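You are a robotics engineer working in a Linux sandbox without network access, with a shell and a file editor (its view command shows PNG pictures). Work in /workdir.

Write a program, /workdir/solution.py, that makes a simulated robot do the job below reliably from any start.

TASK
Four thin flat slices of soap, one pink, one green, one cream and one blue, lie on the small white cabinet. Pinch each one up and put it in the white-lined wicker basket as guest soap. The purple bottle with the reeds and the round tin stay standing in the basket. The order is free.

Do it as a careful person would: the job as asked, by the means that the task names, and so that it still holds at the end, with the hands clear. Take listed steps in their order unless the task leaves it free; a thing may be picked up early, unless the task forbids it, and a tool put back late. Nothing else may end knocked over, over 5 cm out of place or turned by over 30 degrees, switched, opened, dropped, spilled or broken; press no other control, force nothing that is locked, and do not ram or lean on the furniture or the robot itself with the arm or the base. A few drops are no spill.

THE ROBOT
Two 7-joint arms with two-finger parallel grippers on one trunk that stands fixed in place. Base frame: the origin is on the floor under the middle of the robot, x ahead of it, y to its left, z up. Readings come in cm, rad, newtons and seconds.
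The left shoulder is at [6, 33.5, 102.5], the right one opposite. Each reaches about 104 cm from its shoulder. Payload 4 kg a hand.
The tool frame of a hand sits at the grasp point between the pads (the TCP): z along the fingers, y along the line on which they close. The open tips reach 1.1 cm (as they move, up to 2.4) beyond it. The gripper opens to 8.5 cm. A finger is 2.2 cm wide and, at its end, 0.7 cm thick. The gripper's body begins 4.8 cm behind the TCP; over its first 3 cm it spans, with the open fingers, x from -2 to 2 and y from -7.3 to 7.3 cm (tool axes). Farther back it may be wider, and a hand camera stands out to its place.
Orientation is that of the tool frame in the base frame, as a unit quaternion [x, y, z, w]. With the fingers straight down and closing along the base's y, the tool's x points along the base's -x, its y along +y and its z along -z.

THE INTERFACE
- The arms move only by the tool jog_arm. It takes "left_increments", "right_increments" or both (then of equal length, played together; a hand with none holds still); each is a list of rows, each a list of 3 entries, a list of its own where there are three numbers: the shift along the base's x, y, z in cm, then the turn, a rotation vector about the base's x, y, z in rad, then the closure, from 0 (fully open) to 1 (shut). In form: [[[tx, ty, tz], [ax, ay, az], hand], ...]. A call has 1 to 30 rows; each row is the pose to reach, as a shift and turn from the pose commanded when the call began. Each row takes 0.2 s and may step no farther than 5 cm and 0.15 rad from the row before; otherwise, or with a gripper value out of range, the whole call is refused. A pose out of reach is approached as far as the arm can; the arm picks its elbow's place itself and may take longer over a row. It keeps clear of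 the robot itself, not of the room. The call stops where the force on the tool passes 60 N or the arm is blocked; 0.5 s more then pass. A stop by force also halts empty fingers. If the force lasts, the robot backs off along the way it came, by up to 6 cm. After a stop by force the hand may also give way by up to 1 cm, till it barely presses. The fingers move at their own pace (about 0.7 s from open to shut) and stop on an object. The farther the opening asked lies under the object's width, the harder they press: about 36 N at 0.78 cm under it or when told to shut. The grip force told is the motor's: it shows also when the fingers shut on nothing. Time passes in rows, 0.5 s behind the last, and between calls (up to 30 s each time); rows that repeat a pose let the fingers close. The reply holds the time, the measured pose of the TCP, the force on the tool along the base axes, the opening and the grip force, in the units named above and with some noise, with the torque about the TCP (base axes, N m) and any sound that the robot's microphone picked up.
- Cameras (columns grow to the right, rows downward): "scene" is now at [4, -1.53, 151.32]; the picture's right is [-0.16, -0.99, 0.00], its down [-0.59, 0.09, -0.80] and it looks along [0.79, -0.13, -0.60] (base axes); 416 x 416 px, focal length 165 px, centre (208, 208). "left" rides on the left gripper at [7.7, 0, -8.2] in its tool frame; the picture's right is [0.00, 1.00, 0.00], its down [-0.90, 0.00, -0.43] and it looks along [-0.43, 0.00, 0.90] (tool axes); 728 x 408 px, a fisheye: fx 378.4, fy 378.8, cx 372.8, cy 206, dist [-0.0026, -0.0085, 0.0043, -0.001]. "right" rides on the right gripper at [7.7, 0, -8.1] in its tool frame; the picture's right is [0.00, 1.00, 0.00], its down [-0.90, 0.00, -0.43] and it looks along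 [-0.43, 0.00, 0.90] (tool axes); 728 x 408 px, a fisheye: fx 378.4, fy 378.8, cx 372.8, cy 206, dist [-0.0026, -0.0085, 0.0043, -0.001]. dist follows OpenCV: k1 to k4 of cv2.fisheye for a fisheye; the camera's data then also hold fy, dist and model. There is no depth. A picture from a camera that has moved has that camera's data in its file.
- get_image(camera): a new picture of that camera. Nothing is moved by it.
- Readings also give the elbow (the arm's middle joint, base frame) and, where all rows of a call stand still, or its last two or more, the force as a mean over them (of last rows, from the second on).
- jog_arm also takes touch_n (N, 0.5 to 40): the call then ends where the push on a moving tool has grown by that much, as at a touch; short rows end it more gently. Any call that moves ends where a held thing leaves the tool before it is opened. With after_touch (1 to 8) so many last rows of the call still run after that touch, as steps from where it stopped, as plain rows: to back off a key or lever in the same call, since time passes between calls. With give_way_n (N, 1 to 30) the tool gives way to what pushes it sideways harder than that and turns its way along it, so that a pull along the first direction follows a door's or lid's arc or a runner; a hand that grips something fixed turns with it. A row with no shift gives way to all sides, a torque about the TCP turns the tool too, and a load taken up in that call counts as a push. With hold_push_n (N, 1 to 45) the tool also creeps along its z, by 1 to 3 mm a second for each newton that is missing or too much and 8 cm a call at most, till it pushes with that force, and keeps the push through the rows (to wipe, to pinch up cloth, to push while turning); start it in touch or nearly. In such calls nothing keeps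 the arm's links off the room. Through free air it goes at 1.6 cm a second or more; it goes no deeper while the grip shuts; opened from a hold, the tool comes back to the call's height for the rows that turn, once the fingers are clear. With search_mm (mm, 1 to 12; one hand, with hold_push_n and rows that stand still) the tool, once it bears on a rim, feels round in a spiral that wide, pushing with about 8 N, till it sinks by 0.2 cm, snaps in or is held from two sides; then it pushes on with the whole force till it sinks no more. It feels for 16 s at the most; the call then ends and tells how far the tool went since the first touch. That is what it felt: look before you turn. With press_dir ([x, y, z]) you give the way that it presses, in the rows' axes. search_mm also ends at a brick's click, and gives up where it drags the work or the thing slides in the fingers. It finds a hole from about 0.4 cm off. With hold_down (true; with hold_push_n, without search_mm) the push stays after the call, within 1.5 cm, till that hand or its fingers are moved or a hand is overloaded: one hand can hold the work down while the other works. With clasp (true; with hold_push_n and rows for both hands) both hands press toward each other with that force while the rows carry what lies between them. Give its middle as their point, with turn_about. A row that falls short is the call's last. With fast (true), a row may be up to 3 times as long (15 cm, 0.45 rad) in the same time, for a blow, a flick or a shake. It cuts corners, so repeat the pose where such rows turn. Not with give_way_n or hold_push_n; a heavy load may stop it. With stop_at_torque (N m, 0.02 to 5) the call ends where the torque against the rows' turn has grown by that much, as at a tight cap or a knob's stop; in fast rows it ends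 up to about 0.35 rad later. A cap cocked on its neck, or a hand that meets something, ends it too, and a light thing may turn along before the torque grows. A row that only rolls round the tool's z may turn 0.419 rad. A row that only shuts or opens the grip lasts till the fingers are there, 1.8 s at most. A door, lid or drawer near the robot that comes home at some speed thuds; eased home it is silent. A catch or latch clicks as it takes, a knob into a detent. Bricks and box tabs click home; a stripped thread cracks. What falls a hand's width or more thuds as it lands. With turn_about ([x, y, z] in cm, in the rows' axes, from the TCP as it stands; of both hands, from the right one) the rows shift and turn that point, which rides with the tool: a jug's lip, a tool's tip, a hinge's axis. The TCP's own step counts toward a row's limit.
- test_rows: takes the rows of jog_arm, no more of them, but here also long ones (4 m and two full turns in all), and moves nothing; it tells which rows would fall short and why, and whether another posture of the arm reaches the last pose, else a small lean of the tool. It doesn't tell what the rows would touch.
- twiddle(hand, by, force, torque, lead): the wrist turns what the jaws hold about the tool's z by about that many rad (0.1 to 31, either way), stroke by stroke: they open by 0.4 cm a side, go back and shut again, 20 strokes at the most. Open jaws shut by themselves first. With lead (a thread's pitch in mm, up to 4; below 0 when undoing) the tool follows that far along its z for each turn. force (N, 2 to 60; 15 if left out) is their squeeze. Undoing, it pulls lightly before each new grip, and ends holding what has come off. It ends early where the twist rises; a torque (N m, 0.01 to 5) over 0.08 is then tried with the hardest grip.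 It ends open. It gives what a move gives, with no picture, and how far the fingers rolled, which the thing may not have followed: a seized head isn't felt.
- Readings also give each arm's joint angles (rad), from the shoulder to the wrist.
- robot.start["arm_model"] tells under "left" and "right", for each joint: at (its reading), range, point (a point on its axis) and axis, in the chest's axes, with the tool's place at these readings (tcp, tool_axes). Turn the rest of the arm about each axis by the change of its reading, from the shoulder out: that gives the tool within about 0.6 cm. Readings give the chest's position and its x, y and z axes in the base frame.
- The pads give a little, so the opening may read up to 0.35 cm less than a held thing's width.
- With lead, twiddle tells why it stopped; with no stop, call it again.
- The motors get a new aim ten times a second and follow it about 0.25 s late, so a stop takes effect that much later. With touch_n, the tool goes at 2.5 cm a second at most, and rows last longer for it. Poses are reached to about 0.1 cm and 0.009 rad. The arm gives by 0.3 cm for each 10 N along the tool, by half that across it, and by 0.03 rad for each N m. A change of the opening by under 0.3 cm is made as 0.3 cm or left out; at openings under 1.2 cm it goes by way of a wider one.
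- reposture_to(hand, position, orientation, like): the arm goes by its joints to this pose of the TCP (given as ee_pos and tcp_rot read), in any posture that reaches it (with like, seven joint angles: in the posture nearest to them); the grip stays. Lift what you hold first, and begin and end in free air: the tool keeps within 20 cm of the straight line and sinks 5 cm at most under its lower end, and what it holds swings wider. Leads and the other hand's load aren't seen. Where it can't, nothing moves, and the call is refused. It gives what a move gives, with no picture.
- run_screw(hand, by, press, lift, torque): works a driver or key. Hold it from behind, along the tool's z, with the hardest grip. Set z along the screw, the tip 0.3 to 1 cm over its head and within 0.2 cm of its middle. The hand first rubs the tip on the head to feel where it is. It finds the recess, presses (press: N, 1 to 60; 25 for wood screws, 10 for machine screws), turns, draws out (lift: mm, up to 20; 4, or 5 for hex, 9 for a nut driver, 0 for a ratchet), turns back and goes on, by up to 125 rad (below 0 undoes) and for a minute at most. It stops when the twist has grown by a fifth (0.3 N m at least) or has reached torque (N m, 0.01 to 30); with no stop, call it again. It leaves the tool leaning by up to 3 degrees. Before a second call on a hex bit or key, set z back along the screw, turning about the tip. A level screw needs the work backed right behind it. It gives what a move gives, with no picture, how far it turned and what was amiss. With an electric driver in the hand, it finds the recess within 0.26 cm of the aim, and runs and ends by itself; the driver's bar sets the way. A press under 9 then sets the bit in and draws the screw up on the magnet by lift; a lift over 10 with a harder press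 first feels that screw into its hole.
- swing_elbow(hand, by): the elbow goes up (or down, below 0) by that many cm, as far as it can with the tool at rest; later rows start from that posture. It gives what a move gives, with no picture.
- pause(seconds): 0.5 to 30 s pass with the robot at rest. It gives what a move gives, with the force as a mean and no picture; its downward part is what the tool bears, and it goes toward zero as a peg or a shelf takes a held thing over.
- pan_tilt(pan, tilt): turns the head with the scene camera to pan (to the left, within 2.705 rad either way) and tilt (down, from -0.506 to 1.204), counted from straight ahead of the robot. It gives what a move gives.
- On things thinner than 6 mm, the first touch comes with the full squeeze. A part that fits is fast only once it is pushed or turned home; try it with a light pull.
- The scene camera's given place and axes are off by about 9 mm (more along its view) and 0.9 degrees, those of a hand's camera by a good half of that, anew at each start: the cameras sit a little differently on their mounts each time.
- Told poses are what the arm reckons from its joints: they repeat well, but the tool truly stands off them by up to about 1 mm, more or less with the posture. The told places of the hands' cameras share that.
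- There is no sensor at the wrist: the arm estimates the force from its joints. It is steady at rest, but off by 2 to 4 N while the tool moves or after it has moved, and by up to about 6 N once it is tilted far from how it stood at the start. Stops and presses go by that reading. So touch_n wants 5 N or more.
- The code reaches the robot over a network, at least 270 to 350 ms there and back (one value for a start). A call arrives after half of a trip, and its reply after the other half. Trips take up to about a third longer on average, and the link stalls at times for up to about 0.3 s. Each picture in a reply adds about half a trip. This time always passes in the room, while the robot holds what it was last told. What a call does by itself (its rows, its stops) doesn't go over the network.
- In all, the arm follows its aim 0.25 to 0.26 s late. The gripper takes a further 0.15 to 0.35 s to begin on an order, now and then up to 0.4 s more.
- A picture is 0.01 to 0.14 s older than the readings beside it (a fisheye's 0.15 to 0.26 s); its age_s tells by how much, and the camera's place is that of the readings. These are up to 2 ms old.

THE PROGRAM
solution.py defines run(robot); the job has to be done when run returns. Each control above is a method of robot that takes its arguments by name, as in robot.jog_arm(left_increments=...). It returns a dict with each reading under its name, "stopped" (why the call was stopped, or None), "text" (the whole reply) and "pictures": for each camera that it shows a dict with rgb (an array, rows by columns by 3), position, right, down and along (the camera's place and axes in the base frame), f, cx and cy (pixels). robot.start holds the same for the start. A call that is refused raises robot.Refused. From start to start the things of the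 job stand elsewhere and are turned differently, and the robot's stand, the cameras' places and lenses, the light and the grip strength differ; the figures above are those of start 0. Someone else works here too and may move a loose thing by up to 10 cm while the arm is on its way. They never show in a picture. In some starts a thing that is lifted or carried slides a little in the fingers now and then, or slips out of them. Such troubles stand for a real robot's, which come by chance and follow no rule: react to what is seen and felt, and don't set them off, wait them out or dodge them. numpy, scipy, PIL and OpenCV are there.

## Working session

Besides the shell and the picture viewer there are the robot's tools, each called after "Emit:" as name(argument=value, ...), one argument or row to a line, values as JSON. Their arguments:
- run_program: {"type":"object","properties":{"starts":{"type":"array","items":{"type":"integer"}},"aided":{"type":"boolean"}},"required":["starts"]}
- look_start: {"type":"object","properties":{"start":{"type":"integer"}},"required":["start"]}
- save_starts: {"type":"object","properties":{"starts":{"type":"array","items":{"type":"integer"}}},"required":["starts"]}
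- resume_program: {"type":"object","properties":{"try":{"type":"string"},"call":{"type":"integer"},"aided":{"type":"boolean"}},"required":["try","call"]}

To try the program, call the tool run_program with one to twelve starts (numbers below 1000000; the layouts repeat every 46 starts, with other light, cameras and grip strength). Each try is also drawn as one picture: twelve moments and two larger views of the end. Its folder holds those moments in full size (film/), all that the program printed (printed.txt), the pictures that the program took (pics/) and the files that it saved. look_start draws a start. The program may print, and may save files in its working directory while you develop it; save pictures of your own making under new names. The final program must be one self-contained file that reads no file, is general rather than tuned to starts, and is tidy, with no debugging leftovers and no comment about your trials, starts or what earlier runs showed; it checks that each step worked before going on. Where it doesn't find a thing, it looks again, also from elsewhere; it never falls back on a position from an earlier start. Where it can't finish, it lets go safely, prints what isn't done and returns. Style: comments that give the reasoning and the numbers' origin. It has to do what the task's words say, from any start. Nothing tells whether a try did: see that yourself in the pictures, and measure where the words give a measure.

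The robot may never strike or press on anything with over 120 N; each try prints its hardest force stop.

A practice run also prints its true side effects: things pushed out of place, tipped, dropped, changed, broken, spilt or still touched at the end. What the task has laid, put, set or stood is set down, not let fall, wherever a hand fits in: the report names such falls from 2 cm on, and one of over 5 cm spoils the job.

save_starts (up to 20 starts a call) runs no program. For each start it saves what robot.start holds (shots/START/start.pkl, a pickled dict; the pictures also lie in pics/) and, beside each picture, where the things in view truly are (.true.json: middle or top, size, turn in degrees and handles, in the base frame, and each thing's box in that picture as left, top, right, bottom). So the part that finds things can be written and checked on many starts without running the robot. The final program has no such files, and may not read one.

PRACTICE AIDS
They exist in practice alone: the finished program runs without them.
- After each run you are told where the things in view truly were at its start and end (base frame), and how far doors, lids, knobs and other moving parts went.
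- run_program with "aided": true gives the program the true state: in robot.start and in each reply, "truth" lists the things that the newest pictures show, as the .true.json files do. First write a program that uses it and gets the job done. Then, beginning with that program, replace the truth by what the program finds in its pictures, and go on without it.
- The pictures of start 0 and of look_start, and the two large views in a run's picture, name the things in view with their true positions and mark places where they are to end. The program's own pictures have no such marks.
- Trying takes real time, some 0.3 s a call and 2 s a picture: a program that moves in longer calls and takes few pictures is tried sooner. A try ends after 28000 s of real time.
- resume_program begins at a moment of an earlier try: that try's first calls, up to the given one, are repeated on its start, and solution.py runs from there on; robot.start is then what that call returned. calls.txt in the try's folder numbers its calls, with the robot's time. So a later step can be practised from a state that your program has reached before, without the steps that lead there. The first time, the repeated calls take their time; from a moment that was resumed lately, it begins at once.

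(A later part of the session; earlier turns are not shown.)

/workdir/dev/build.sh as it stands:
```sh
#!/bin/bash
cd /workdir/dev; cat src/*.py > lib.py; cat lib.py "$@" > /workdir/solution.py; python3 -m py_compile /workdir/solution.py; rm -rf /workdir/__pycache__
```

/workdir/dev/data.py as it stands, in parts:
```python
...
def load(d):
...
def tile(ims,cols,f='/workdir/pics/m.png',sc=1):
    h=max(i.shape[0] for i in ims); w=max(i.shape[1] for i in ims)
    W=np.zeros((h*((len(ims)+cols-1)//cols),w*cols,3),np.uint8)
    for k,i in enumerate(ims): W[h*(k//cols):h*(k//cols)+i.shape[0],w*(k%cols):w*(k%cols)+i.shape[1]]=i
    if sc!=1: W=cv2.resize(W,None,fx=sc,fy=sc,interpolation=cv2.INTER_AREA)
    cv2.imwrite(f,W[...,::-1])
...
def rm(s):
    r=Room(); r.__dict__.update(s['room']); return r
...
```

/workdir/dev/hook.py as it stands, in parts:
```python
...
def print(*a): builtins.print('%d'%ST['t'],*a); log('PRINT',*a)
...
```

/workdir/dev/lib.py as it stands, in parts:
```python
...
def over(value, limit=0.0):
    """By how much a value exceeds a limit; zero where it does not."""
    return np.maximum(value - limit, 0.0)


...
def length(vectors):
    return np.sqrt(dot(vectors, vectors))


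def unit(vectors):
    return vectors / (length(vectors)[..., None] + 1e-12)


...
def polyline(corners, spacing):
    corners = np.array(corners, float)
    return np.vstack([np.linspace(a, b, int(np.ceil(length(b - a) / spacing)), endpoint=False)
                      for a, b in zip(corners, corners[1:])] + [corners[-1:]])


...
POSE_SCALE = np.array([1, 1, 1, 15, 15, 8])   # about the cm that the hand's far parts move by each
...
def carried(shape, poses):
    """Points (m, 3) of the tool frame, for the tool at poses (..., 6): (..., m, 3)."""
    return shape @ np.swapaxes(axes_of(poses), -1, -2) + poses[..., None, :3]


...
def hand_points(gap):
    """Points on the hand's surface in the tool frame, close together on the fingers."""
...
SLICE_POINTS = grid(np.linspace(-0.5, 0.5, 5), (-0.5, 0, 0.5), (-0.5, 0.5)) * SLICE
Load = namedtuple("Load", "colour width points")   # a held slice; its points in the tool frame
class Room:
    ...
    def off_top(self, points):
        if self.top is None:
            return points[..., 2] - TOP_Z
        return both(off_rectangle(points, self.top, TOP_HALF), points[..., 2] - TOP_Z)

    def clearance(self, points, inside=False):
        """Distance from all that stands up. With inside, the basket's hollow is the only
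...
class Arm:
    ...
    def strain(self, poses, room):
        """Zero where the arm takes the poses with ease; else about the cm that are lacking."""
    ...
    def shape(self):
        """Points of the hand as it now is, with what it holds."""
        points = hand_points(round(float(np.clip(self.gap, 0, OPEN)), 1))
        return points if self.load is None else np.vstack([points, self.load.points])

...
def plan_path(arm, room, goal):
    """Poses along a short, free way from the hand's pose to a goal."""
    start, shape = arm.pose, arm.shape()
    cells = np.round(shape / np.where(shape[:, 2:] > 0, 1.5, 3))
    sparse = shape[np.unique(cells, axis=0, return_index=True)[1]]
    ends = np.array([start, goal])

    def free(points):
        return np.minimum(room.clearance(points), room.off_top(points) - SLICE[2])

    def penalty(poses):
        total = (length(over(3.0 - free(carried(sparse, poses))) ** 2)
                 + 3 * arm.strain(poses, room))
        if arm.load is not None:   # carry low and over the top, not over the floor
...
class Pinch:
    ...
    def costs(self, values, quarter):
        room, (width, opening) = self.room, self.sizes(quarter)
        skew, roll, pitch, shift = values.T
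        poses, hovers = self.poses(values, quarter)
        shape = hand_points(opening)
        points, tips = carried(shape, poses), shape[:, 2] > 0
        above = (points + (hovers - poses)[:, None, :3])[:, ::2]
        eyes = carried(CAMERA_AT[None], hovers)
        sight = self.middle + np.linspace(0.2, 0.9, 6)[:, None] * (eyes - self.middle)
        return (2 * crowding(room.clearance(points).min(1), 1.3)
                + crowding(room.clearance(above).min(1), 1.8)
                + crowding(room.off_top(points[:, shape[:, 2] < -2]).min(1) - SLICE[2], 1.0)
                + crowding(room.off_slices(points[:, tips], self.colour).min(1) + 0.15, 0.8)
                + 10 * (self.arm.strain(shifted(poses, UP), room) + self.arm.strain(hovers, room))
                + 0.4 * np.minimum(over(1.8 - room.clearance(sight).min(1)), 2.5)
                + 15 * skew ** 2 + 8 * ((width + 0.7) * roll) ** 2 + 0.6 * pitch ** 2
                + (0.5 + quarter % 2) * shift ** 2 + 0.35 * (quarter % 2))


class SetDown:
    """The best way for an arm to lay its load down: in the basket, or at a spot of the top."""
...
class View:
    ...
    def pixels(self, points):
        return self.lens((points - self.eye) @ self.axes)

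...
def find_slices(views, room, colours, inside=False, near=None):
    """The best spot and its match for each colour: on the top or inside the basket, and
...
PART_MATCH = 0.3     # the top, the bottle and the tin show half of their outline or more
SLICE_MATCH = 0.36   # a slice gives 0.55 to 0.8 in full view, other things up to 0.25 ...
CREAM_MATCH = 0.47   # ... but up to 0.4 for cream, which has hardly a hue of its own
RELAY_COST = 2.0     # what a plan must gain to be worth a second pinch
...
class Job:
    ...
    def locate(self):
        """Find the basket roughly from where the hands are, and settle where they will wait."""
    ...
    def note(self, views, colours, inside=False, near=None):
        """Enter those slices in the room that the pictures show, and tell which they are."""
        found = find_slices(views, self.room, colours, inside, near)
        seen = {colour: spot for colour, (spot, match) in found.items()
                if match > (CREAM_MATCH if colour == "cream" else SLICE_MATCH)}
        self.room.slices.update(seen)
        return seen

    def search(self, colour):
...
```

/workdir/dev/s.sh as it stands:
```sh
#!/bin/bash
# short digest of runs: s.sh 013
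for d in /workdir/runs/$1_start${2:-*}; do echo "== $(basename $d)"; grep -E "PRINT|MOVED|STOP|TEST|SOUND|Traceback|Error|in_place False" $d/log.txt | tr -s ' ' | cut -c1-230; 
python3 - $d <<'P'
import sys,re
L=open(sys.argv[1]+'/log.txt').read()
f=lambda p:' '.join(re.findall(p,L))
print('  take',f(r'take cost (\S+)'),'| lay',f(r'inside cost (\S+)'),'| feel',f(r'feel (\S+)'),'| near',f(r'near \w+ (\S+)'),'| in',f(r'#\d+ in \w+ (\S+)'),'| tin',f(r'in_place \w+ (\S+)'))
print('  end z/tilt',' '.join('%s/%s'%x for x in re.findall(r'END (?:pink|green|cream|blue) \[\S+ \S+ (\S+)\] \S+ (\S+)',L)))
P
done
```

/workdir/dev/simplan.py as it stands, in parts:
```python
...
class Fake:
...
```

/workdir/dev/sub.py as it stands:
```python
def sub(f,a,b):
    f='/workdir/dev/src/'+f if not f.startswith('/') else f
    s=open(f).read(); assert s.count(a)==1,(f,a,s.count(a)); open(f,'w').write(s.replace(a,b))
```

Emit:
run_program(
  starts=[1,25,28,4,6,7,8,11,13,15],
  aided=true,
)

```text
start 1: the program ran to its end; ended at 373 s after 172 calls; force stops 0; side effects: none; picture: runs/016_start1/film.png
truly, at the start (base frame, cm): soap end middle [77.6, -20.1, 78.7], turned 52.0 degrees; wicker basket top [70.6, -0.5, 78.7], turned 0.0 degrees; soap end middle [67.1, -15.4, 78.7], turned -111.0 degrees; soap end middle [70.0, -21.6, 78.7], turned 137.0 degrees; soap end middle [82.8, 12.0, 78.7], turned 92.0 degrees; diffuser flower middle [74.2, -5.6, 88.9], turned -20.0 degrees; patterned tin middle [69.6, 1.0, 82.9], turned -12.0 degrees; diffuser reed middle [74.2, -3.7, 90.0], turned -155.0 degrees; diffuser reed middle [73.8, -4.2, 89.8], turned -110.0 degrees; diffuser reed middle [74.9, -3.7, 90.2], turned 160.0 degrees; diffuser reed middle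 [73.8, -4.9, 89.6], turned -65.0 degrees; diffuser reed middle [75.0, -5.3, 90.8], turned 25.0 degrees; diffuser reed middle [75.4, -4.2, 90.4], turned 115.0 degrees; diffuser reed middle [75.4, -4.8, 90.6], turned 70.0 degrees; wicker basket middle [70.6, -0.5, 82.6], turned 3.0 degrees
truly, at the end (base frame, cm): soap end middle [75.4, 5.0, 80.2], turned 88.0 degrees; wicker basket top [70.6, -0.5, 78.7], turned 0.0 degrees; soap end middle [72.2, 5.8, 79.2], turned -92.0 degrees; soap end middle [75.2, 5.1, 79.2], turned 82.0 degrees; soap end middle [68.3, 7.1, 79.2], turned 2.0 degrees; hair band middle [55.8, 49.5, 85.0], its own corners [[52.5, 49.3, 75.0], [56.7, 49.0, 74.6], [58.7, 50.8, 78.0], [54.2, 50.6, 77.5]], 11% lying open; sweatshirt middle [66.9, 56.8, 98.8], its own corners (two of the hem, then the upper outer ends) [[55.8, 69.8, 58.0], [78.8, 43.5, 69.1], [80.8, 65.3, 127.8], [69.2, 75.3, 126.9]], the middle of its top edge [73.8, 68.8, 127.8], 25% lying open; basin tap lever middle [75.0, -59.8, 92.1], turned to -0.0 degrees (shut 0.0, open 25.0); toothbrush middle [80.7, -46.9, 89.9], turned -23.0 degrees; tap head middle [79.3, -59.8, 90.9], turned to -0.0 degrees (shut -40.0, open 40.0); toothbrush middle [81.5, -43.1, 90.0], turned -59.0 degrees; toothbrush middle [82.5, -46.9, 89.8], turned 29.0 degrees; tongue cleaner middle [82.7, -42.0, 91.3], turned 1.0 degrees; toothbrush holder middle [80.2, -44.5, 84.9], turned 0.0 degrees; pop-up plug middle [63.9, -59.5, 71.7], slid to -0.0 (shut 0.0, open 1.1); soap pump middle [79.4, -68.6, 93.5], slid to -0.0 (shut 0.0, open 1.1)
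truly, parts that move: basin tap lever turns from 0 (shut) to 25 (open) degrees: -0 at the start, -0 to -0 on the way, -0 at the end; tap head turns from -40 (shut) to 40 (open) degrees: -0 at the start, -0 to -0 on the way, -0 at the end; pop-up plug slides from 0 (shut) to 11 (open) mm: -0 at the start, -0 to -0 on the way, -0 at the end; soap pump slides from 0 (shut) to 11 (open) mm: -0 at the start, -0 to -0 on the way, -0 at the end
373 All four are in the basket.

start 25: the program ran to its end; ended at 341 s after 161 calls; force stops 0; side effects: none; picture: runs/016_start25/film.png
truly, at the start (base frame, cm): soap end middle [69.1, 53.8, 78.7], turned -28.0 degrees; soap end middle [76.4, 54.1, 78.7], turned -26.0 degrees; soap end middle [61.9, 44.6, 78.7], turned 111.0 degrees; soap end middle [47.2, 70.8, 78.7], turned 135.0 degrees; diffuser flower middle [63.8, 62.9, 88.9], turned 25.0 degrees
truly, at the end (base frame, cm): wicker basket top [57.6, 64.0, 78.7], turned 45.0 degrees; sweatshirt middle [10.7, 98.1, 98.8], its own corners (two of the hem, then the upper outer ends) [[-6.3, 99.4, 58.0], [28.5, 97.0, 69.1], [14.5, 113.9, 127.8], [-0.7, 112.8, 126.9]], the middle of its top edge [7.1, 111.4, 127.8], 25% lying open; hair band middle [8.0, 85.1, 85.0], its own corners [[5.8, 82.6, 75.0], [9.0, 85.3, 74.6], [9.2, 88.0, 78.0], [6.1, 84.7, 77.5]], 11% lying open; patterned tin middle [55.9, 64.3, 82.9], turned 33.0 degrees; spotted scarf middle [13.4, 90.4, 72.3], its own corners [[10.1, 85.8, 49.8], [15.8, 92.3, 49.3], [17.1, 94.6, 53.1], [10.2, 89.2, 52.9]], 3% lying open; diffuser flower middle [63.8, 62.9, 88.9], turned 25.0 degrees; diffuser reed middle [62.5, 64.2, 90.0], turned -110.0 degrees; diffuser reed middle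 [62.5, 63.6, 89.8], turned -65.0 degrees; diffuser reed middle [62.9, 64.8, 90.2], turned -155.0 degrees; wicker basket middle [57.6, 64.0, 82.6], turned 48.0 degrees
341 All four are in the basket.

start 28: the program ran to its end; ended at 347 s after 159 calls; force stops 0; side effects: none; picture: runs/016_start28/film.png
truly, at the start (base frame, cm): soap end middle [87.5, -16.7, 78.7], turned 174.0 degrees; soap end middle [85.6, -9.6, 78.7], turned -16.0 degrees; soap end middle [78.5, -16.2, 78.7], turned 138.0 degrees; soap end middle [84.2, 17.8, 78.7], turned -180.0 degrees
truly, at the end (base frame, cm): soap end middle [85.4, 11.5, 79.2], turned 94.0 degrees; wicker basket top [83.5, 4.5, 78.7], turned 0.0 degrees; soap end middle [87.7, 10.8, 81.2], turned -15.0 degrees; soap end middle [88.6, 9.7, 79.2], turned 90.0 degrees; soap end middle [87.9, 10.3, 80.2], turned -169.0 degrees; hair band middle [65.8, 54.5, 85.0], its own corners [[62.5, 54.3, 75.0], [66.7, 54.0, 74.6], [68.7, 55.8, 78.0], [64.2, 55.6, 77.5]], 11% lying open; sweatshirt middle [76.9, 61.8, 98.8], its own corners (two of the hem, then the upper outer ends) [[65.8, 74.8, 58.0], [88.8, 48.5, 69.1], [90.8, 70.3, 127.8], [79.2, 80.3, 126.9]], the middle of its top edge [83.8, 73.8, 127.8], 25% lying open; basin tap lever middle [85.0, -54.8, 92.1], turned to -0.0 degrees (shut 0.0, open 25.0)
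truly, parts that move: basin tap lever turns from 0 (shut) to 25 (open) degrees: -0 at the start, -0 to -0 on the way, -0 at the end
347 All four are in the basket.

start 4: the program ran to its end; ended at 410 s after 186 calls; force stops 0; side effects: none; picture: runs/016_start4/film.png
truly, at the start (base frame, cm): soap end middle [85.6, -15.4, 78.7], turned 114.0 degrees; soap end middle [75.4, -17.5, 78.7], turned -31.0 degrees; soap end middle [77.7, -9.5, 78.7], turned -77.0 degrees; soap end middle [83.2, 16.7, 78.7], turned 90.0 degrees
truly, at the end (base frame, cm): soap end middle [87.3, 11.0, 79.2], turned 95.0 degrees; soap end middle [90.6, 10.1, 79.2], turned -83.0 degrees; soap end middle [86.3, 11.1, 80.2], turned 170.0 degrees; soap end middle [90.8, 10.1, 80.2], turned 105.0 degrees; hair band middle [65.8, 54.5, 85.0], its own corners [[62.5, 54.3, 75.0], [66.7, 54.0, 74.6], [68.7, 55.8, 78.0], [64.2, 55.6, 77.5]], 11% lying open; sweatshirt middle [76.9, 61.8, 98.8], its own corners (two of the hem, then the upper outer ends) [[65.8, 74.8, 58.0], [88.8, 48.5, 69.1], [90.8, 70.3, 127.8], [79.2, 80.3, 126.9]], the middle of its top edge [83.8, 73.8, 127.8], 25% lying open; basin tap lever middle [85.0, -54.8, 92.1], turned to -0.0 degrees (shut 0.0, open 25.0)
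truly, parts that move: basin tap lever turns from 0 (shut) to 25 (open) degrees: -0 at the start, -0 to -0 on the way, -0 at the end; pop-up plug slides from 0 (shut) to 11 (open) mm: -0 at the start, -0 to -0 on the way, -0 at the end
409 All four are in the basket.

start 6: the program ran to its end; ended at 390 s after 179 calls; force stops 0; side effects: none; picture: runs/016_start6/film.png
truly, at the start (base frame, cm): soap end middle [76.3, -9.5, 78.7], turned -89.0 degrees; wicker basket top [75.8, 9.5, 78.7], turned 0.0 degrees; soap end middle [85.5, -11.8, 78.7], turned -45.0 degrees; soap end middle [86.0, -4.6, 78.7], turned 134.0 degrees; soap end middle [73.3, 21.7, 78.7], turned 90.0 degrees; diffuser flower middle [79.4, 4.4, 88.9], turned -20.0 degrees; diffuser reed middle [79.0, 5.8, 89.8], turned -110.0 degrees; patterned tin middle [74.8, 11.0, 82.9], turned -12.0 degrees; diffuser reed middle [79.4, 6.3, 90.0], turned -155.0 degrees; diffuser reed middle [79.0, 5.1, 89.6], turned -65.0 degrees; diffuser reed middle [80.1, 6.3, 90.2], turned 160.0 degrees; diffuser reed middle [80.2, 4.7, 90.8], turned 25.0 degrees; diffuser reed middle [80.6, 5.8, 90.4], turned 115.0 degrees; diffuser reed middle [80.6, 5.2, 90.6], turned 70.0 degrees
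truly, at the end (base frame, cm): soap end middle [79.7, 15.5, 80.2], turned -2.0 degrees; wicker basket top [75.8, 9.5, 78.7], turned 0.0 degrees; soap end middle [77.3, 16.7, 79.2], turned -94.0 degrees; soap end middle [71.4, -9.1, 78.7], turned 146.0 degrees; hair band middle [60.8, 59.5, 85.0], its own corners [[57.5, 59.3, 75.0], [61.7, 59.0, 74.6], [63.7, 60.8, 78.0], [59.2, 60.6, 77.5]], 11% lying open; sweatshirt middle [71.9, 66.8, 98.8], its own corners (two of the hem, then the upper outer ends) [[60.8, 79.8, 58.0], [83.8, 53.5, 69.1], [85.8, 75.3, 127.8], [74.2, 85.3, 126.9]], the middle of its top edge [78.8, 78.8, 127.8], 25% lying open; basin tap lever middle [80.0, -49.8, 92.1], turned to -0.0 degrees (shut 0.0, open 25.0); toothbrush middle [85.7, -36.9, 89.9], turned -23.0 degrees; toothbrush middle [86.5, -33.1, 90.0], turned -59.0 degrees; pop-up plug middle [68.9, -49.5, 71.7], slid to -0.0 (shut 0.0, open 1.1); toothbrush middle [87.5, -36.9, 89.8], turned 29.0 degrees
truly, parts that move: basin tap lever turns from 0 (shut) to 25 (open) degrees: -0 at the start, -0 to -0 on the way, -0 at the end; tap head turns from -40 (shut) to 40 (open) degrees: -0 at the start, -0 to -0 on the way, -0 at the end; pop-up plug slides from 0 (shut) to 11 (open) mm: -0 at the start, -0 to -0 on the way, -0 at the end
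335 Trouble: no free way for the left hand.
335 Trouble: no free way for the left hand.
335 Trouble: no free way for the left hand.
335 Trouble: no free way for the left hand.
335 Trouble: no free way for the left hand.
335 Trouble: no free way for the left hand.
389 Not in the basket: cream.

start 7: the program ran to its end; ended at 412 s after 189 calls; force stops 0; side effects: none; picture: runs/016_start7/film.png
truly, at the start (base frame, cm): soap end middle [85.2, -13.2, 78.7], turned -17.0 degrees; soap end middle [74.9, -18.0, 78.7], turned 90.0 degrees; soap end middle [75.7, -12.3, 78.7], turned -153.0 degrees; soap end middle [78.4, 16.7, 78.7], turned 90.0 degrees
truly, at the end (base frame, cm): soap end middle [82.2, 10.9, 80.7], turned 89.0 degrees; wicker basket top [81.0, 4.6, 78.7], turned 0.0 degrees; soap end middle [85.3, 9.5, 80.2], turned 175.0 degrees; soap end middle [82.1, 9.2, 79.2], turned -85.0 degrees; soap end middle [85.7, 10.4, 79.2], turned 100.0 degrees; hair band middle [60.8, 54.5, 85.0], its own corners [[57.5, 54.3, 75.0], [61.7, 54.0, 74.6], [63.7, 55.8, 78.0], [59.2, 55.6, 77.5]], 11% lying open; sweatshirt middle [71.9, 61.8, 98.8], its own corners (two of the hem, then the upper outer ends) [[60.8, 74.8, 58.0], [83.8, 48.5, 69.1], [85.8, 70.3, 127.8], [74.2, 80.3, 126.9]], the middle of its top edge [78.8, 73.8, 127.8], 25% lying open; basin tap lever middle [80.0, -54.8, 92.1], turned to -0.0 degrees (shut 0.0, open 25.0); toothbrush middle [85.7, -41.9, 89.9], turned -23.0 degrees; tap head middle [84.3, -54.8, 90.9], turned to -0.0 degrees (shut -40.0, open 40.0); toothbrush middle [86.5, -38.1, 90.0], turned -59.0 degrees
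truly, parts that move: basin tap lever turns from 0 (shut) to 25 (open) degrees: -0 at the start, -0 to -0 on the way, -0 at the end; tap head turns from -40 (shut) to 40 (open) degrees: -0 at the start, -0 to -0 on the way, -0 at the end
159 Trouble: the cream slice is not where it was.
411 All four are in the basket.

start 8: the program ran to its end; ended at 361 s after 167 calls; force stops 0; side effects: none; picture: runs/016_start8/film.png
truly, at the start (base frame, cm): soap end middle [65.4, -15.3, 78.7], turned 176.0 degrees; wicker basket top [76.1, 4.5, 78.7], turned 0.0 degrees; soap end middle [77.3, -12.1, 78.7], turned 2.0 degrees; soap end middle [70.7, -14.2, 78.7], turned -102.0 degrees; soap end middle [73.6, 16.7, 78.7], turned 90.0 degrees
truly, at the end (base frame, cm): soap end middle [80.9, 10.0, 79.2], turned -105.0 degrees; wicker basket top [76.1, 4.5, 78.7], turned 0.0 degrees; soap end middle [74.6, 11.1, 79.2], turned -92.0 degrees; soap end middle [81.1, 9.8, 80.2], turned -102.0 degrees; soap end middle [77.4, 11.4, 79.2], turned 92.0 degrees; hair band middle [55.8, 54.5, 85.0], its own corners [[52.5, 54.3, 75.0], [56.7, 54.0, 74.6], [58.7, 55.8, 78.0], [54.2, 55.6, 77.5]], 11% lying open; sweatshirt middle [66.9, 61.8, 98.8], its own corners (two of the hem, then the upper outer ends) [[55.8, 74.8, 58.0], [78.8, 48.5, 69.1], [80.8, 70.3, 127.8], [69.2, 80.3, 126.9]], the middle of its top edge [73.8, 73.8, 127.8], 25% lying open; basin tap lever middle [75.0, -54.8, 92.1], turned to -0.0 degrees (shut 0.0, open 25.0); toothbrush middle [80.7, -41.9, 89.9], turned -23.0 degrees; tap head middle [79.3, -54.8, 90.9], turned to -0.0 degrees (shut -40.0, open 40.0); toothbrush middle [81.5, -38.1, 90.0], turned -59.0 degrees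; toothbrush middle [82.5, -41.9, 89.8], turned 29.0 degrees; tongue cleaner middle [82.7, -37.0, 91.3], turned 1.0 degrees; toothbrush holder middle [80.2, -39.5, 84.9], turned 0.0 degrees; soap pump middle [79.4, -63.6, 93.5], slid to -0.0 (shut 0.0, open 1.1); pop-up plug middle [63.9, -54.5, 71.7], slid to -0.0 (shut 0.0, open 1.1)
truly, parts that move: basin tap lever turns from 0 (shut) to 25 (open) degrees: -0 at the start, -0 to -0 on the way, -0 at the end; tap head turns from -40 (shut) to 40 (open) degrees: -0 at the start, -0 to -0 on the way, -0 at the end; soap pump slides from 0 (shut) to 11 (open) mm: -0 at the start, -0 to -0 on the way, -0 at the end; pop-up plug slides from 0 (shut) to 11 (open) mm: -0 at the start, -0 to -0 on the way, -0 at the end
138 Trouble: the blue slice lies otherwise than thought.
360 All four are in the basket.

start 11: the program ran to its end; ended at 383 s after 173 calls; force stops 0; side effects: none; picture: runs/016_start11/film.png
truly, at the start (base frame, cm): soap end middle [71.3, -18.8, 78.7], turned 53.0 degrees; wicker basket top [70.8, -0.5, 78.7], turned 0.0 degrees; soap end middle [64.8, -23.0, 78.7], turned 90.0 degrees; soap end middle [79.2, -15.2, 78.7], turned -63.0 degrees; soap end middle [68.3, 11.7, 78.7], turned 90.0 degrees; patterned tin middle [69.8, 1.0, 82.9], turned -12.0 degrees; diffuser flower middle [74.4, -5.6, 88.9], turned -20.0 degrees; diffuser reed middle [74.0, -4.2, 89.8], turned -110.0 degrees; diffuser reed middle [74.4, -3.7, 90.0], turned -155.0 degrees; diffuser reed middle [75.1, -3.7, 90.2], turned 160.0 degrees; diffuser reed middle [74.0, -4.9, 89.6], turned -65.0 degrees; wicker basket middle [70.8, -0.5, 82.6], turned 3.0 degrees; diffuser reed middle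 [75.6, -4.2, 90.4], turned 115.0 degrees; diffuser reed middle [75.2, -5.3, 90.8], turned 25.0 degrees; diffuser reed middle [75.6, -4.8, 90.6], turned 70.0 degrees; hair band middle [55.8, 49.5, 85.0], its own corners [[52.5, 49.3, 75.0], [56.7, 49.0, 74.6], [58.7, 50.8, 78.0], [54.2, 50.6, 77.5]], 11% lying open
truly, at the end (base frame, cm): soap end middle [72.3, 5.6, 79.2], turned 93.0 degrees; wicker basket top [71.0, -0.3, 78.7], turned -1.0 degrees; soap end middle [75.1, 6.0, 79.2], turned 94.0 degrees; soap end middle [72.5, 5.8, 80.2], turned -86.0 degrees; soap end middle [75.2, 5.9, 80.2], turned 94.0 degrees; hair band middle [55.8, 49.5, 85.0], its own corners [[52.5, 49.3, 75.0], [56.7, 49.0, 74.6], [58.7, 50.8, 78.0], [54.2, 50.6, 77.5]], 11% lying open; sweatshirt middle [66.9, 56.8, 98.8], its own corners (two of the hem, then the upper outer ends) [[55.8, 69.8, 58.0], [78.8, 43.5, 69.1], [80.8, 65.3, 127.8], [69.2, 75.3, 126.9]], the middle of its top edge [73.8, 68.8, 127.8], 25% lying open; basin tap lever middle [75.0, -59.8, 92.1], turned to -0.0 degrees (shut 0.0, open 25.0); toothbrush middle [80.7, -46.9, 89.9], turned -23.0 degrees; tap head middle [79.3, -59.8, 90.9], turned to -0.0 degrees (shut -40.0, open 40.0); toothbrush middle [81.5, -43.1, 90.0], turned -59.0 degrees; toothbrush middle [82.5, -46.9, 89.8], turned 29.0 degrees; tongue cleaner middle [82.7, -42.0, 91.3], turned 1.0 degrees; toothbrush holder middle [80.2, -44.5, 84.9], turned 0.0 degrees; pop-up plug middle [63.9, -59.5, 71.7], slid to -0.0 (shut 0.0, open 1.1); soap pump middle [79.4, -68.6, 93.5], slid to -0.0 (shut 0.0, open 1.1)
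truly, parts that move: basin tap lever turns from 0 (shut) to 25 (open) degrees: -0 at the start, -0 to -0 on the way, -0 at the end; tap head turns from -40 (shut) to 40 (open) degrees: -0 at the start, -0 to -0 on the way, -0 at the end; pop-up plug slides from 0 (shut) to 11 (open) mm: -0 at the start, -0 to -0 on the way, -0 at the end; soap pump slides from 0 (shut) to 11 (open) mm: -0 at the start, -0 to -0 on the way, -0 at the end
383 All four are in the basket.

start 13: the program ran to its end; ended at 445 s after 201 calls; force stops 0; side effects: none; picture: runs/016_start13/film.png
truly, at the start (base frame, cm): soap end middle [70.9, -15.1, 78.7], turned 13.0 degrees; soap end middle [85.7, -17.2, 78.7], turned -62.0 degrees; soap end middle [86.1, -9.9, 78.7], turned -114.0 degrees; soap end middle [79.3, 16.7, 78.7], turned 90.0 degrees
truly, at the end (base frame, cm): soap end middle [86.4, 10.0, 79.2], turned 72.0 degrees; wicker basket top [81.6, 4.5, 78.7], turned 1.0 degrees; soap end middle [85.1, 11.4, 80.2], turned -8.0 degrees; soap end middle [81.0, 10.6, 79.7], turned -86.0 degrees; soap end middle [83.5, 11.6, 79.2], turned 94.0 degrees; hair band middle [60.8, 54.5, 85.0], its own corners [[57.5, 54.3, 75.0], [61.7, 54.0, 74.6], [63.7, 55.8, 78.0], [59.2, 55.6, 77.5]], 11% lying open; sweatshirt middle [71.9, 61.8, 98.8], its own corners (two of the hem, then the upper outer ends) [[60.8, 74.8, 58.0], [83.8, 48.5, 69.1], [85.8, 70.3, 127.8], [74.2, 80.3, 126.9]], the middle of its top edge [78.8, 73.8, 127.8], 25% lying open; basin tap lever middle [80.0, -54.8, 92.1], turned to -0.0 degrees (shut 0.0, open 25.0); toothbrush middle [85.7, -41.9, 89.9], turned -23.0 degrees; tap head middle [84.3, -54.8, 90.9], turned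 to -0.0 degrees (shut -40.0, open 40.0); toothbrush middle [86.5, -38.1, 90.0], turned -59.0 degrees
truly, parts that move: basin tap lever turns from 0 (shut) to 25 (open) degrees: -0 at the start, -0 to -0 on the way, -0 at the end; tap head turns from -40 (shut) to 40 (open) degrees: -0 at the start, -0 to -0 on the way, -0 at the end; pop-up plug slides from 0 (shut) to 11 (open) mm: -0 at the start, -0 to -0 on the way, -0 at the end
444 All four are in the basket.

start 15: the program ran to its end; ended at 418 s after 188 calls; force stops 0; side effects: none; picture: runs/016_start15/film.png
truly, at the start (base frame, cm): soap end middle [88.5, -6.8, 78.7], turned -46.0 degrees; soap end middle [81.8, -11.7, 78.7], turned 81.0 degrees; soap end middle [79.9, -5.7, 78.7], turned 99.0 degrees; soap end middle [78.2, 21.7, 78.7], turned 90.0 degrees
truly, at the end (base frame, cm): soap end middle [85.2, 15.3, 80.2], turned -91.0 degrees; wicker basket top [80.8, 9.6, 78.7], turned 0.0 degrees; soap end middle [81.1, 17.5, 79.2], turned 2.0 degrees; hair band middle [65.8, 59.5, 85.0], its own corners [[62.5, 59.3, 75.0], [66.7, 59.0, 74.6], [68.7, 60.8, 78.0], [64.2, 60.6, 77.5]], 11% lying open; sweatshirt middle [76.9, 66.8, 98.8], its own corners (two of the hem, then the upper outer ends) [[65.8, 79.8, 58.0], [88.8, 53.5, 69.1], [90.8, 75.3, 127.8], [79.2, 85.3, 126.9]], the middle of its top edge [83.8, 78.8, 127.8], 25% lying open; basin tap lever middle [85.0, -49.8, 92.1], turned to -0.0 degrees (shut 0.0, open 25.0)
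truly, parts that move: basin tap lever turns from 0 (shut) to 25 (open) degrees: -0 at the start, -0 to -0 on the way, -0 at the end; pop-up plug slides from 0 (shut) to 11 (open) mm: -0 at the start, -0 to -0 on the way, -0 at the end
418 All four are in the basket.
```

```bash
cd /workdir/dev; ./s.sh 016
```

```text
== 016_start1
 373.2 PRINT All four are in the basket.
  take 0.00 0.00 0.01 5.48 | lay 0.48 0.99 1.86 2.78 | feel -0.07 -0.37 -0.08 0.15 -0.07 -0.26 -0.49 -0.01 | near 0.77 0.80 0.80 0.76 | in 0.79 0.80 0.76 0.80 | tin 0.76 0.79 0.75 0.68
  end z/tilt 80.2/0 79.2/0 79.2/0 79.2/0
== 016_start11
 145.6 MOVED tin [69.8, 1.0, 82.9] -12.0 -> [70.0, 1.2, 82.9] -13.0 0
 145.6 MOVED basket [70.8, -0.5, 82.6] 3.0 -> [71.0, -0.3, 82.6] 2.0 0
 383.1 PRINT All four are in the basket.
  take 0.00 0.00 0.14 1.20 | lay 0.35 1.13 1.60 2.56 | feel -0.13 -0.32 -0.08 -0.20 -0.05 0.11 -0.11 -0.00 | near 0.54 0.80 0.75 0.79 | in 0.79 0.81 0.80 0.81 | tin 0.76 0.76 0.65 0.74
  end z/tilt 79.2/0 79.2/0 80.2/0 80.2/0
== 016_start13
 177.5 tin_in_place False 0.55
 294.6 MOVED pink [86.7, 9.9, 79.2] 71.0 -> [86.4, 10.0, 79.2] 72.0 0
 294.6 MOVED blue [83.8, 11.7, 79.2] 94.0 -> [83.3, 11.7, 79.2] 94.0 0
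 372.8 MOVED cream [71.0, -11.7, 81.3] 171.0 -> [71.6, -11.8, 78.7] 171.0 0
 444.5 PRINT All four are in the basket.
  take 0.14 0.24 0.44 0.81 0.04 | lay 0.60 1.08 3.22 3.65 | feel -0.09 0.38 -0.08 0.82 -0.20 -0.08 -0.21 0.01 -0.09 0.10 | near 0.77 0.76 0.70 0.67 0.70 | in 0.80 0.80 0.73 0.81 | tin 0.70 0.55 0.76 0.86 0.70
  end z/tilt 79.2/0 80.2/0 79.7/24 79.2/0
== 016_start15
 287.3 MOVED pink [76.1, -12.2, 81.4] -33.0 -> [76.5, -11.7, 78.7] -33.0 0
 339.6 MOVED green [82.3, 14.0, 79.7] 179.0 -> [81.8, 14.0, 79.2] -180.0 0
 418.1 PRINT All four are in the basket.
  take 0.16 0.63 0.53 0.09 2.50 | lay 0.26 1.85 1.98 2.37 | feel -0.08 -0.02 -0.11 0.16 -0.05 0.01 -0.10 0.34 -0.08 0.14 | near 0.77 0.73 0.79 0.79 0.74 | in 0.79 0.79 0.81 0.80 | tin 0.65 0.79 0.81 0.81
  end z/tilt 80.2/0 79.2/0 79.2/0 79.2/0
== 016_start25
 341.0 PRINT All four are in the basket.
  take 0.00 0.00 0.06 0.43 | lay 0.56 1.23 1.74 2.75 | feel -0.05 -0.27 -0.08 0.04 -0.07 0.49 -0.05 0.12 | near 0.69 0.77 0.77 0.78 | in 0.80 0.81 0.81 0.79 | tin 0.72 0.61 0.61 0.68
  end z/tilt 79.2/0 79.2/0 79.2/0 80.2/0
== 016_start28
 347.3 PRINT All four are in the basket.
  take 0.16 0.59 1.73 0.79 | lay 0.55 2.02 2.00 6.06 | feel 0.02 0.03 -0.03 0.19 0.02 0.13 -0.07 -0.07 | near 0.78 0.78 0.80 0.81 | in 0.74 0.81 0.78 0.80 | tin 0.73 0.72 0.63 0.71
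  end z/tilt 79.2/0 81.2/0 79.2/0 80.2/0
== 016_start4
 210.6 MOVED pink [76.4, -17.1, 81.2] 144.0 -> [76.6, -16.8, 78.7] 145.0 0
 389.0 MOVED blue [90.5, 10.2, 80.2] 105.0 -> [90.8, 10.1, 80.2] 105.0 0
 409.6 PRINT All four are in the basket.
  take 0.13 0.42 0.14 0.89 2.68 | lay 0.56 1.60 1.76 3.57 | feel 0.02 0.22 -0.06 -0.05 0.02 0.50 -0.01 0.12 0.03 -0.03 | near 0.79 0.78 0.80 0.49 0.75 | in 0.79 0.81 0.79 0.80 | tin 0.77 0.79 0.74 0.72
  end z/tilt 79.2/0 79.2/0 80.2/0 80.2/0
== 016_start6
 320.4 MOVED cream [71.2, -9.6, 81.2] 146.0 -> [71.6, -9.1, 78.7] 147.0 0
 335.7 PRINT Trouble: no free way for the left hand.
 335.7 PRINT Trouble: no free way for the left hand.
 335.7 PRINT Trouble: no free way for the left hand.
 335.7 PRINT Trouble: no free way for the left hand.
 335.7 PRINT Trouble: no free way for the left hand.
 335.7 PRINT Trouble: no free way for the left hand.
 389.6 PRINT Not in the basket: cream.
  take 0.10 0.38 0.45 0.60 0.03 | lay 0.26 1.40 2.17 | feel -0.08 -0.03 -0.07 0.01 -0.07 0.06 -0.05 0.17 -0.11 -0.04 | near 0.78 0.78 0.73 0.73 0.75 | in 0.80 0.79 0.80 | tin 0.64 0.75 0.78
  end z/tilt 80.2/0 79.2/0 81.2/1 79.2/0
== 016_start7
 159.1 PRINT Trouble: the cream slice is not where it was.
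 221.0 tin_in_place False 0.54
 318.0 MOVED cream [82.4, 9.5, 79.2] -89.0 -> [82.0, 9.4, 79.2] -85.0 0
 354.1 tin_in_place False 0.54
 411.4 PRINT All four are in the basket.
  take 0.20 0.66 0.57 2.40 | lay 0.26 1.47 2.24 3.89 | feel -0.04 0.41 -0.03 0.85 -0.01 -0.29 -0.04 0.16 | near 0.77 0.27 0.77 0.79 0.79 | in 0.80 0.81 0.79 0.78 | tin 0.79 0.54 0.70 0.81 0.54 0.72
  end z/tilt 80.7/24 80.2/0 79.2/0 79.2/0
== 016_start8
 138.8 PRINT Trouble: the blue slice lies otherwise than thought.
 270.8 MOVED blue [77.7, 11.3, 79.2] 92.0 -> [77.4, 11.4, 79.2] 92.0 0
 360.6 PRINT All four are in the basket.
  take 0.02 0.05 0.00 0.93 | lay 0.56 0.99 1.78 2.86 | feel -0.14 -0.37 -0.12 -0.00 -0.06 -0.11 -0.12 0.14 | near 0.60 0.77 0.78 0.79 0.79 | in 0.80 0.81 0.80 0.80 | tin 0.74 0.58 0.68 0.78
  end z/tilt 79.2/0 79.2/0 80.2/0 79.2/0
```

```bash
cd /workdir/dev; awk '$1>280' ../runs/016_start6/log.txt | cut -c1-220 | uniq | head -40; grep -v "^extra" ../runs/016_start6/jog.txt | awk '$4>325 && $4<370' | cut -c1-200
```

```text
 280.4 over cream
 280.4    laying [1.92 5.38]
 290.9    inhand [-0.12  0.11  0.24] tilt 6 gap 3.99
 290.9    #17 top
 290.9 lay right RELAY cost 0.02 [ -4.99 -18.56] [71.61 -9.29  2.56 78.2 ] [  26.  -17. -303.]
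 297.2    feel 0.17 [1.0, 2.4, -0.6] gap 3.99 stopped in row 13 (right hand): the force on the tool change
 298.6    grip 3.2 -> 3.99 20.6
 302.1    grip 4.6 -> 4.6 0.2
 304.3    laying [1.92 5.31]
 304.3 hover cream left q 0 cost 0.03 [71.61 -9.29  2.56 78.2 ] [ -7. -10. 147.]
 320.4    MOVED cream [71.2, -9.6, 81.2] 146.0 -> [71.6, -9.1, 78.7] 147.0 0
 320.4    #18 near cream 0.75 [71.79 -9.16  2.55] err 0.20/0.01 dz 0.0 tilt 0 |
 320.4 take cost 0.03 [ -7. -10. 146.]
 328.7    feel -0.11 [0.4, 1.2, 6.2] gap 3.84 NO TOUCH
 333.1    grip 1.8 -> 2.6 20.5
 335.7 over cream
 335.7    laying [2.13 5.31]
 335.7 PRINT Trouble: no free way for the left hand.
 335.7 over cream
 335.7    laying [2.13 5.31]
 335.7 PRINT Trouble: no free way for the left hand.
 335.7 over cream
 335.7    laying [2.13 5.31]
 335.7 PRINT Trouble: no free way for the left hand.
 335.7 over cream
 335.7    laying [2.13 5.31]
 335.7 PRINT Trouble: no free way for the left hand.
 335.7 over cream
 335.7    laying [2.13 5.31]
 335.7 PRINT Trouble: no free way for the left hand.
 335.7 over cream
 335.7    laying [2.13 5.31]
 335.7 PRINT Trouble: no free way for the left hand.
 335.7 over cream
 335.7    laying [2.13 5.31]
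 367.4    inhand [-0.24  0.03  0.02] tilt 1 gap 2.6
 367.4    #19 top
 367.4 lay left RELAY cost 0.01 [ -4.99 -18.56] [71.61 -9.29  2.56 78.2 ] [ -7. -12. 147.]
 374.3    feel -0.04 [0.6, 0.4, 2.0] gap 2.6 stopped in row 17 (left hand): the force on the tool changed
 375.7    grip 1.8 -> 2.6 20.2
left 16 t 328.7 to [71.61 -9.05 80.23 -0.12 -0.18  2.55] miss 0.40 0.005 [ 0.55  1.26 -0.09  0.45  0.09  1.22  0.01] model 0.40 0.02 gap 3.84 [0.4, 1.2, 6.2] {'touch_n': 6} 
left 3 t 330.4 to [71.65 -9.03 80.84 -0.12 -0.18  2.55] miss 0.22 0.001 [ 0.55  1.26 -0.09  0.45  0.09  1.22  0.01] model 0.39 0.02 gap 3.8 [1.0, 1.0, 5.6]  
left 3 t 333.1 to [71.65 -9.03 80.62 -0.12 -0.18  2.55] miss 0.11 0.003 [ 0.55  1.26 -0.09  0.46  0.09  1.21  0.01] model 0.40 0.02 gap 2.6 [1.9, 0.0, 5.6]  
left 7 t 335.7 to [70.89 -8.59 85.63 -0.12 -0.18  2.55] miss 0.22 0.007 [ 0.55  1.19 -0.09  0.45  0.09  1.28 -0.01] model 0.41 0.02 gap 2.6 [1.8, -0.9, 0.4]  
left 3 t 367.4 to [71.17 -9.02 83.31 -0.13 -0.2   2.56] miss 0.08 0.002 [ 0.56  1.19 -0.09  0.54  0.09  1.18 -0.02] model 0.50 -0.00 gap 2.6 [-0.4, 1.1, 1.6]  
```

```bash
cd /workdir/dev && awk '$1>55 && $1<185' ../runs/016_start7/log.txt | cut -c1-300 | grep -v -E "feel|grip|laying"; echo; awk '$1>55 && $1<150' ../runs/016_start8/log.txt | cut -c1-300 | grep -E "#|hover|PRINT"
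```

```text
  79.8    top [78.9  -0.53  0.  ] 0.56 
  79.8    bottle [84.98  0.45  0.  ] 0.50 err 0.09/0.35
  79.8    tin [80.04  5.9  -0.2 ] 0.75 err 0.17/0.01
  79.8    #6 top pink 0.80 [ 85.34 -13.26   2.85] err 0.15/0.00 dz 0.0 tilt 0 | green 0.81 [ 75.16 -17.99   1.6 ] err 0.26/0.02 dz 0.0 tilt 0 | cream 0.69 [ 75.94 -12.38   0.48] err 0.25/0.01 dz 0.0 tilt 0 | blue 0.80 [78.46 16.7   1.57] err 0.06/0.00 dz 0.0 tilt 0 |
  79.8    basket [81.05  4.41  0.05] err 0.17/0.00 mounts [-0.31  0.07  0.89 -0.    0.    0.  ] [-0.24 -0.54  0.25  0.   -0.   -0.  ]
  79.8 hover blue left q 2 cost 0.18 [78.46 16.7   1.57 78.2 ] [-17.  -2. 273.]
  96.3    #7 near blue 0.77 [78.46 16.65  1.57] err 0.08/0.00 dz 0.0 tilt 0 |
  96.3 take cost 0.20 [-16.  -2. 273.]
 111.4 over blue
 118.7    inhand [ 0.09 -0.15  0.24] tilt 27 gap 2.59
 118.7    tin_in_place True 0.79
 118.7 lay left inside cost 0.26 [4.67 6.15] [85.4  10.79 -1.5  78.7 ] [ -2. -23. 273.]
 138.4 search blue
 141.7    #9 top pink 0.03   | green 0.26   | cream 0.23   | blue 0.00   |
 141.7    #9 in blue 0.80 [85.53 10.2   1.74] err 0.24/0.04 dz 0.0 tilt 0 |
 141.7 hover cream left q 0 cost 0.61 [ 75.94 -12.38   0.48  78.2 ] [ 16. -43.  23.]
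 159.1    #10 near cream 0.27   |
 159.1 PRINT Trouble: the cream slice is not where it was.
 159.1 search cream
 176.3    #11 top cream 0.71 [ 75.93 -12.34   0.48] err 0.23/0.00 dz 0.0 tilt 0 | green 0.80 [ 75.16 -18.08   1.63] err 0.27/0.06 dz 0.0 tilt 0 | pink 0.80 [ 85.37 -13.3    2.83] err 0.20/0.01 dz 0.0 tilt 0 |
 176.3 hover cream left q 2 cost 0.56 [ 75.93 -12.34   0.48  78.2 ] [ 16. -42. 202.]

  73.4    #7 near pink 0.60 [ 65.43 -15.41   2.96] err 0.11/0.11 dz 0.0 tilt 0 |
 123.1    #9 top blue 0.45 [73.05 17.36  0.07] err 0.86/1.50 dz 0.0 tilt 0 | pink 0.03   | green 0.00   | cream 0.36 [63.85 -0.35 -0.13] err 15.45/1.49 dz 0.0 tilt 0 |
 123.1    #9 in pink 0.80 [80.87  9.98  1.32] err 0.12/0.01 dz 0.0 tilt 0 |
 123.1 hover blue left q 3 cost 0.36 [73.05 17.36  0.07 78.2 ] [ -6.  -0. 274.]
 138.8    #10 near blue 0.77 [73.61 16.74  1.55] err 0.04/0.02 dz 0.0 tilt 0 |
 138.8 PRINT Trouble: the blue slice lies otherwise than thought.
 138.8 hover blue left q 2 cost 0.08 [73.61 16.74  1.55 78.2 ] [-12.   0. 270.]
 146.7    #11 near blue 0.78 [73.72 16.73  1.61] err 0.13/0.04 dz 0.0 tilt 0 |
```

```bash
cd /workdir/dev && cat > t9.py <<'E'
from data import *
from simplan import Fake
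import lib,time
S=load('016_start6'); s=S[18]; room=rm(s); del room.slices['cream']; rb=Fake(6); job=Job(rb); job.locate(); arm=job.arms[0]
class A(Arm):
    pose=None; gap=2.6
a=A.__new__(A); a.__dict__.update(arm.__dict__); a.pose=np.array([70.89,-8.59,85.63,-0.12,-0.18,2.55])
a.load=Load('cream',2.6,SLICE_POINTS+[0,0,1.9])
d=SetDown(a,room,a.load); print(d.cost,d.hover)
print('strain ends',a.strain(np.array([a.pose,d.hover]),room))
om=lib.minimize
def mm(f,x,**k):
    r=om(f,x,**k); way=np.vstack([a.pose,r.x.reshape(-1,6)/POSE_SCALE,d.hover]); P=polyline(way*POSE_SCALE,.7)/POSE_SCALE
    pts=carried(a.shape(),P); fr=np.minimum(room.clearance(pts),room.off_top(pts)-1).min(1); st=a.strain(P,room); print('f %.1f'%r.fun,r.nfev,len(way),'free %.2f'%fr.min(),P[fr.argmin()],'strain %.2f'%st.max(),P[st.argmax()]); return r
lib.minimize=mm
t=time.time()
try: plan_path(a,room,d.hover)
except Trouble as e: print(e)
print(time.time()-t)
E
python3 t9.py; python3 -c "
from data import *
S=load('016_start7'); s=S[10]; v=s['v']; im=v.picture['rgb'].copy(); 
im2=S[12]['v'].picture['rgb']
tile([im,im2],2)
print(v.pixels(np.array(s['truth']['cream']['centre'])))"
```

```text
2.148932318756621 [74.08 16.1  91.47 -0.01 -0.03  4.67]
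strain ends [0. 0.]
f 22.8 82 24 free 0.48 [71.12  3.74 93.2  -0.04 -0.32  3.46] strain 0.00 [70.89 -8.59 85.63 -0.12 -0.18  2.55]
f 20.2 69 47 free 0.51 [71.71  1.61 93.14 -0.04 -0.34  3.29] strain 0.00 [70.89 -8.59 85.63 -0.12 -0.18  2.55]
f 25.8 81 93 free 0.51 [71.53  2.43 93.09 -0.05 -0.35  3.23] strain 0.00 [70.89 -8.59 85.63 -0.12 -0.18  2.55]
f 22.8 82 24 free 0.48 [71.14  3.74 93.18 -0.05 -0.32  3.46] strain 0.00 [70.89 -8.59 85.63 -0.12 -0.18  2.55]
f 20.2 85 47 free 0.54 [71.27  4.31 93.05 -0.05 -0.34  3.41] strain 0.00 [70.89 -8.59 85.63 -0.12 -0.18  2.55]
f 25.7 81 93 free 0.47 [71.59  2.21 93.1  -0.06 -0.35  3.22] strain 0.00 [70.89 -8.59 85.63 -0.12 -0.18  2.55]
f 22.8 96 24 free 0.48 [71.1   4.12 93.17 -0.05 -0.31  3.48] strain 0.00 [70.89 -8.59 85.63 -0.12 -0.18  2.55]
f 20.2 84 47 free 0.53 [71.3   4.2  93.05 -0.05 -0.34  3.41] strain 0.00 [70.89 -8.59 85.63 -0.12 -0.18  2.55]
f 25.7 82 93 free 0.48 [71.59  2.2  93.1  -0.06 -0.35  3.23] strain 0.00 [70.89 -8.59 85.63 -0.12 -0.18  2.55]
no free way for the left hand
5.785536766052246
[382.31 180.45]
```

View /workdir/pics/m.png

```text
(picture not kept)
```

```bash
cd /workdir/dev && python3 - <<'E'
from sub import sub
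sub('30_plan.py','''    cells = np.round(shape / np.where(shape[:, 2:] > 0, 1.5, 3))
    sparse = shape[np.unique(cells, axis=0, return_index=True)[1]]
''','''    shape = shape[np.argsort(-length(shape[:, :2]))]   # of each cell, keep the outermost point
    cells = np.round(shape / np.where(shape[:, 2:] > 0, 1.5, 2.5))
    sparse = shape[np.unique(cells, axis=0, return_index=True)[1]]
''')
sub('30_plan.py','''        sight = self.middle + np.linspace(0.2, 0.9, 6)[:, None] * (eyes - self.middle)
''','''        # From there the camera needs a free line of sight, and one that does not graze the top.
        sight = self.middle + np.linspace(0.2, 0.9, 6)[:, None] * (eyes - self.middle)
''')
sub('30_plan.py','''                + 0.4 * np.minimum(over(1.8 - room.clearance(sight).min(1)), 2.5)
''','''                + 0.4 * np.minimum(over(1.8 - room.clearance(sight).min(1)), 2.5)
                + 3 * over(0.65 - unit(eyes[:, 0] - self.middle)[:, 2])
''')
sub('60_job.py','''        found = find_slices(views, self.room, colours, inside, near)
        seen = {colour: spot for colour, (spot, match) in found.items()
                if match > (CREAM_MATCH if colour == "cream" else SLICE_MATCH)}
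        self.room.slices.update(seen)
        return seen
''','''        slices, seen = self.room.slices, []
        for colour, (spot, match) in find_slices(views, self.room, colours, inside, near).items():
            if match > (CREAM_MATCH if colour == "cream" else SLICE_MATCH):
                seen.append(colour)
                # A poor view does not overrule a spot that it roughly confirms.
                if match > CLEAR_MATCH or length((spot - slices.get(colour, np.inf))[:2]) > 2:
                    slices[colour] = spot
        return seen
''')
sub('60_job.py','''SLICE_MATCH = 0.36   # a slice gives 0.55 to 0.8 in full view, other things up to 0.25 ...
''','''CLEAR_MATCH = 0.6    # a slice in full view gives up to 0.8
SLICE_MATCH = 0.36   # other things give up to 0.25 ...
''')
E
./build.sh hook.py; python3 t9.py; python3 -c "
from lib import *
print(len(hand_points(2.6)))"
```

```text
2.148932318756621 [74.08 16.1  91.47 -0.01 -0.03  4.67]
strain ends [0. 0.]
f 24.1 82 24 free 1.76 [74.08 16.1  91.47 -0.01 -0.03  4.67] strain 0.00 [70.89 -8.59 85.63 -0.12 -0.18  2.55]
0.42012810707092285
414
```

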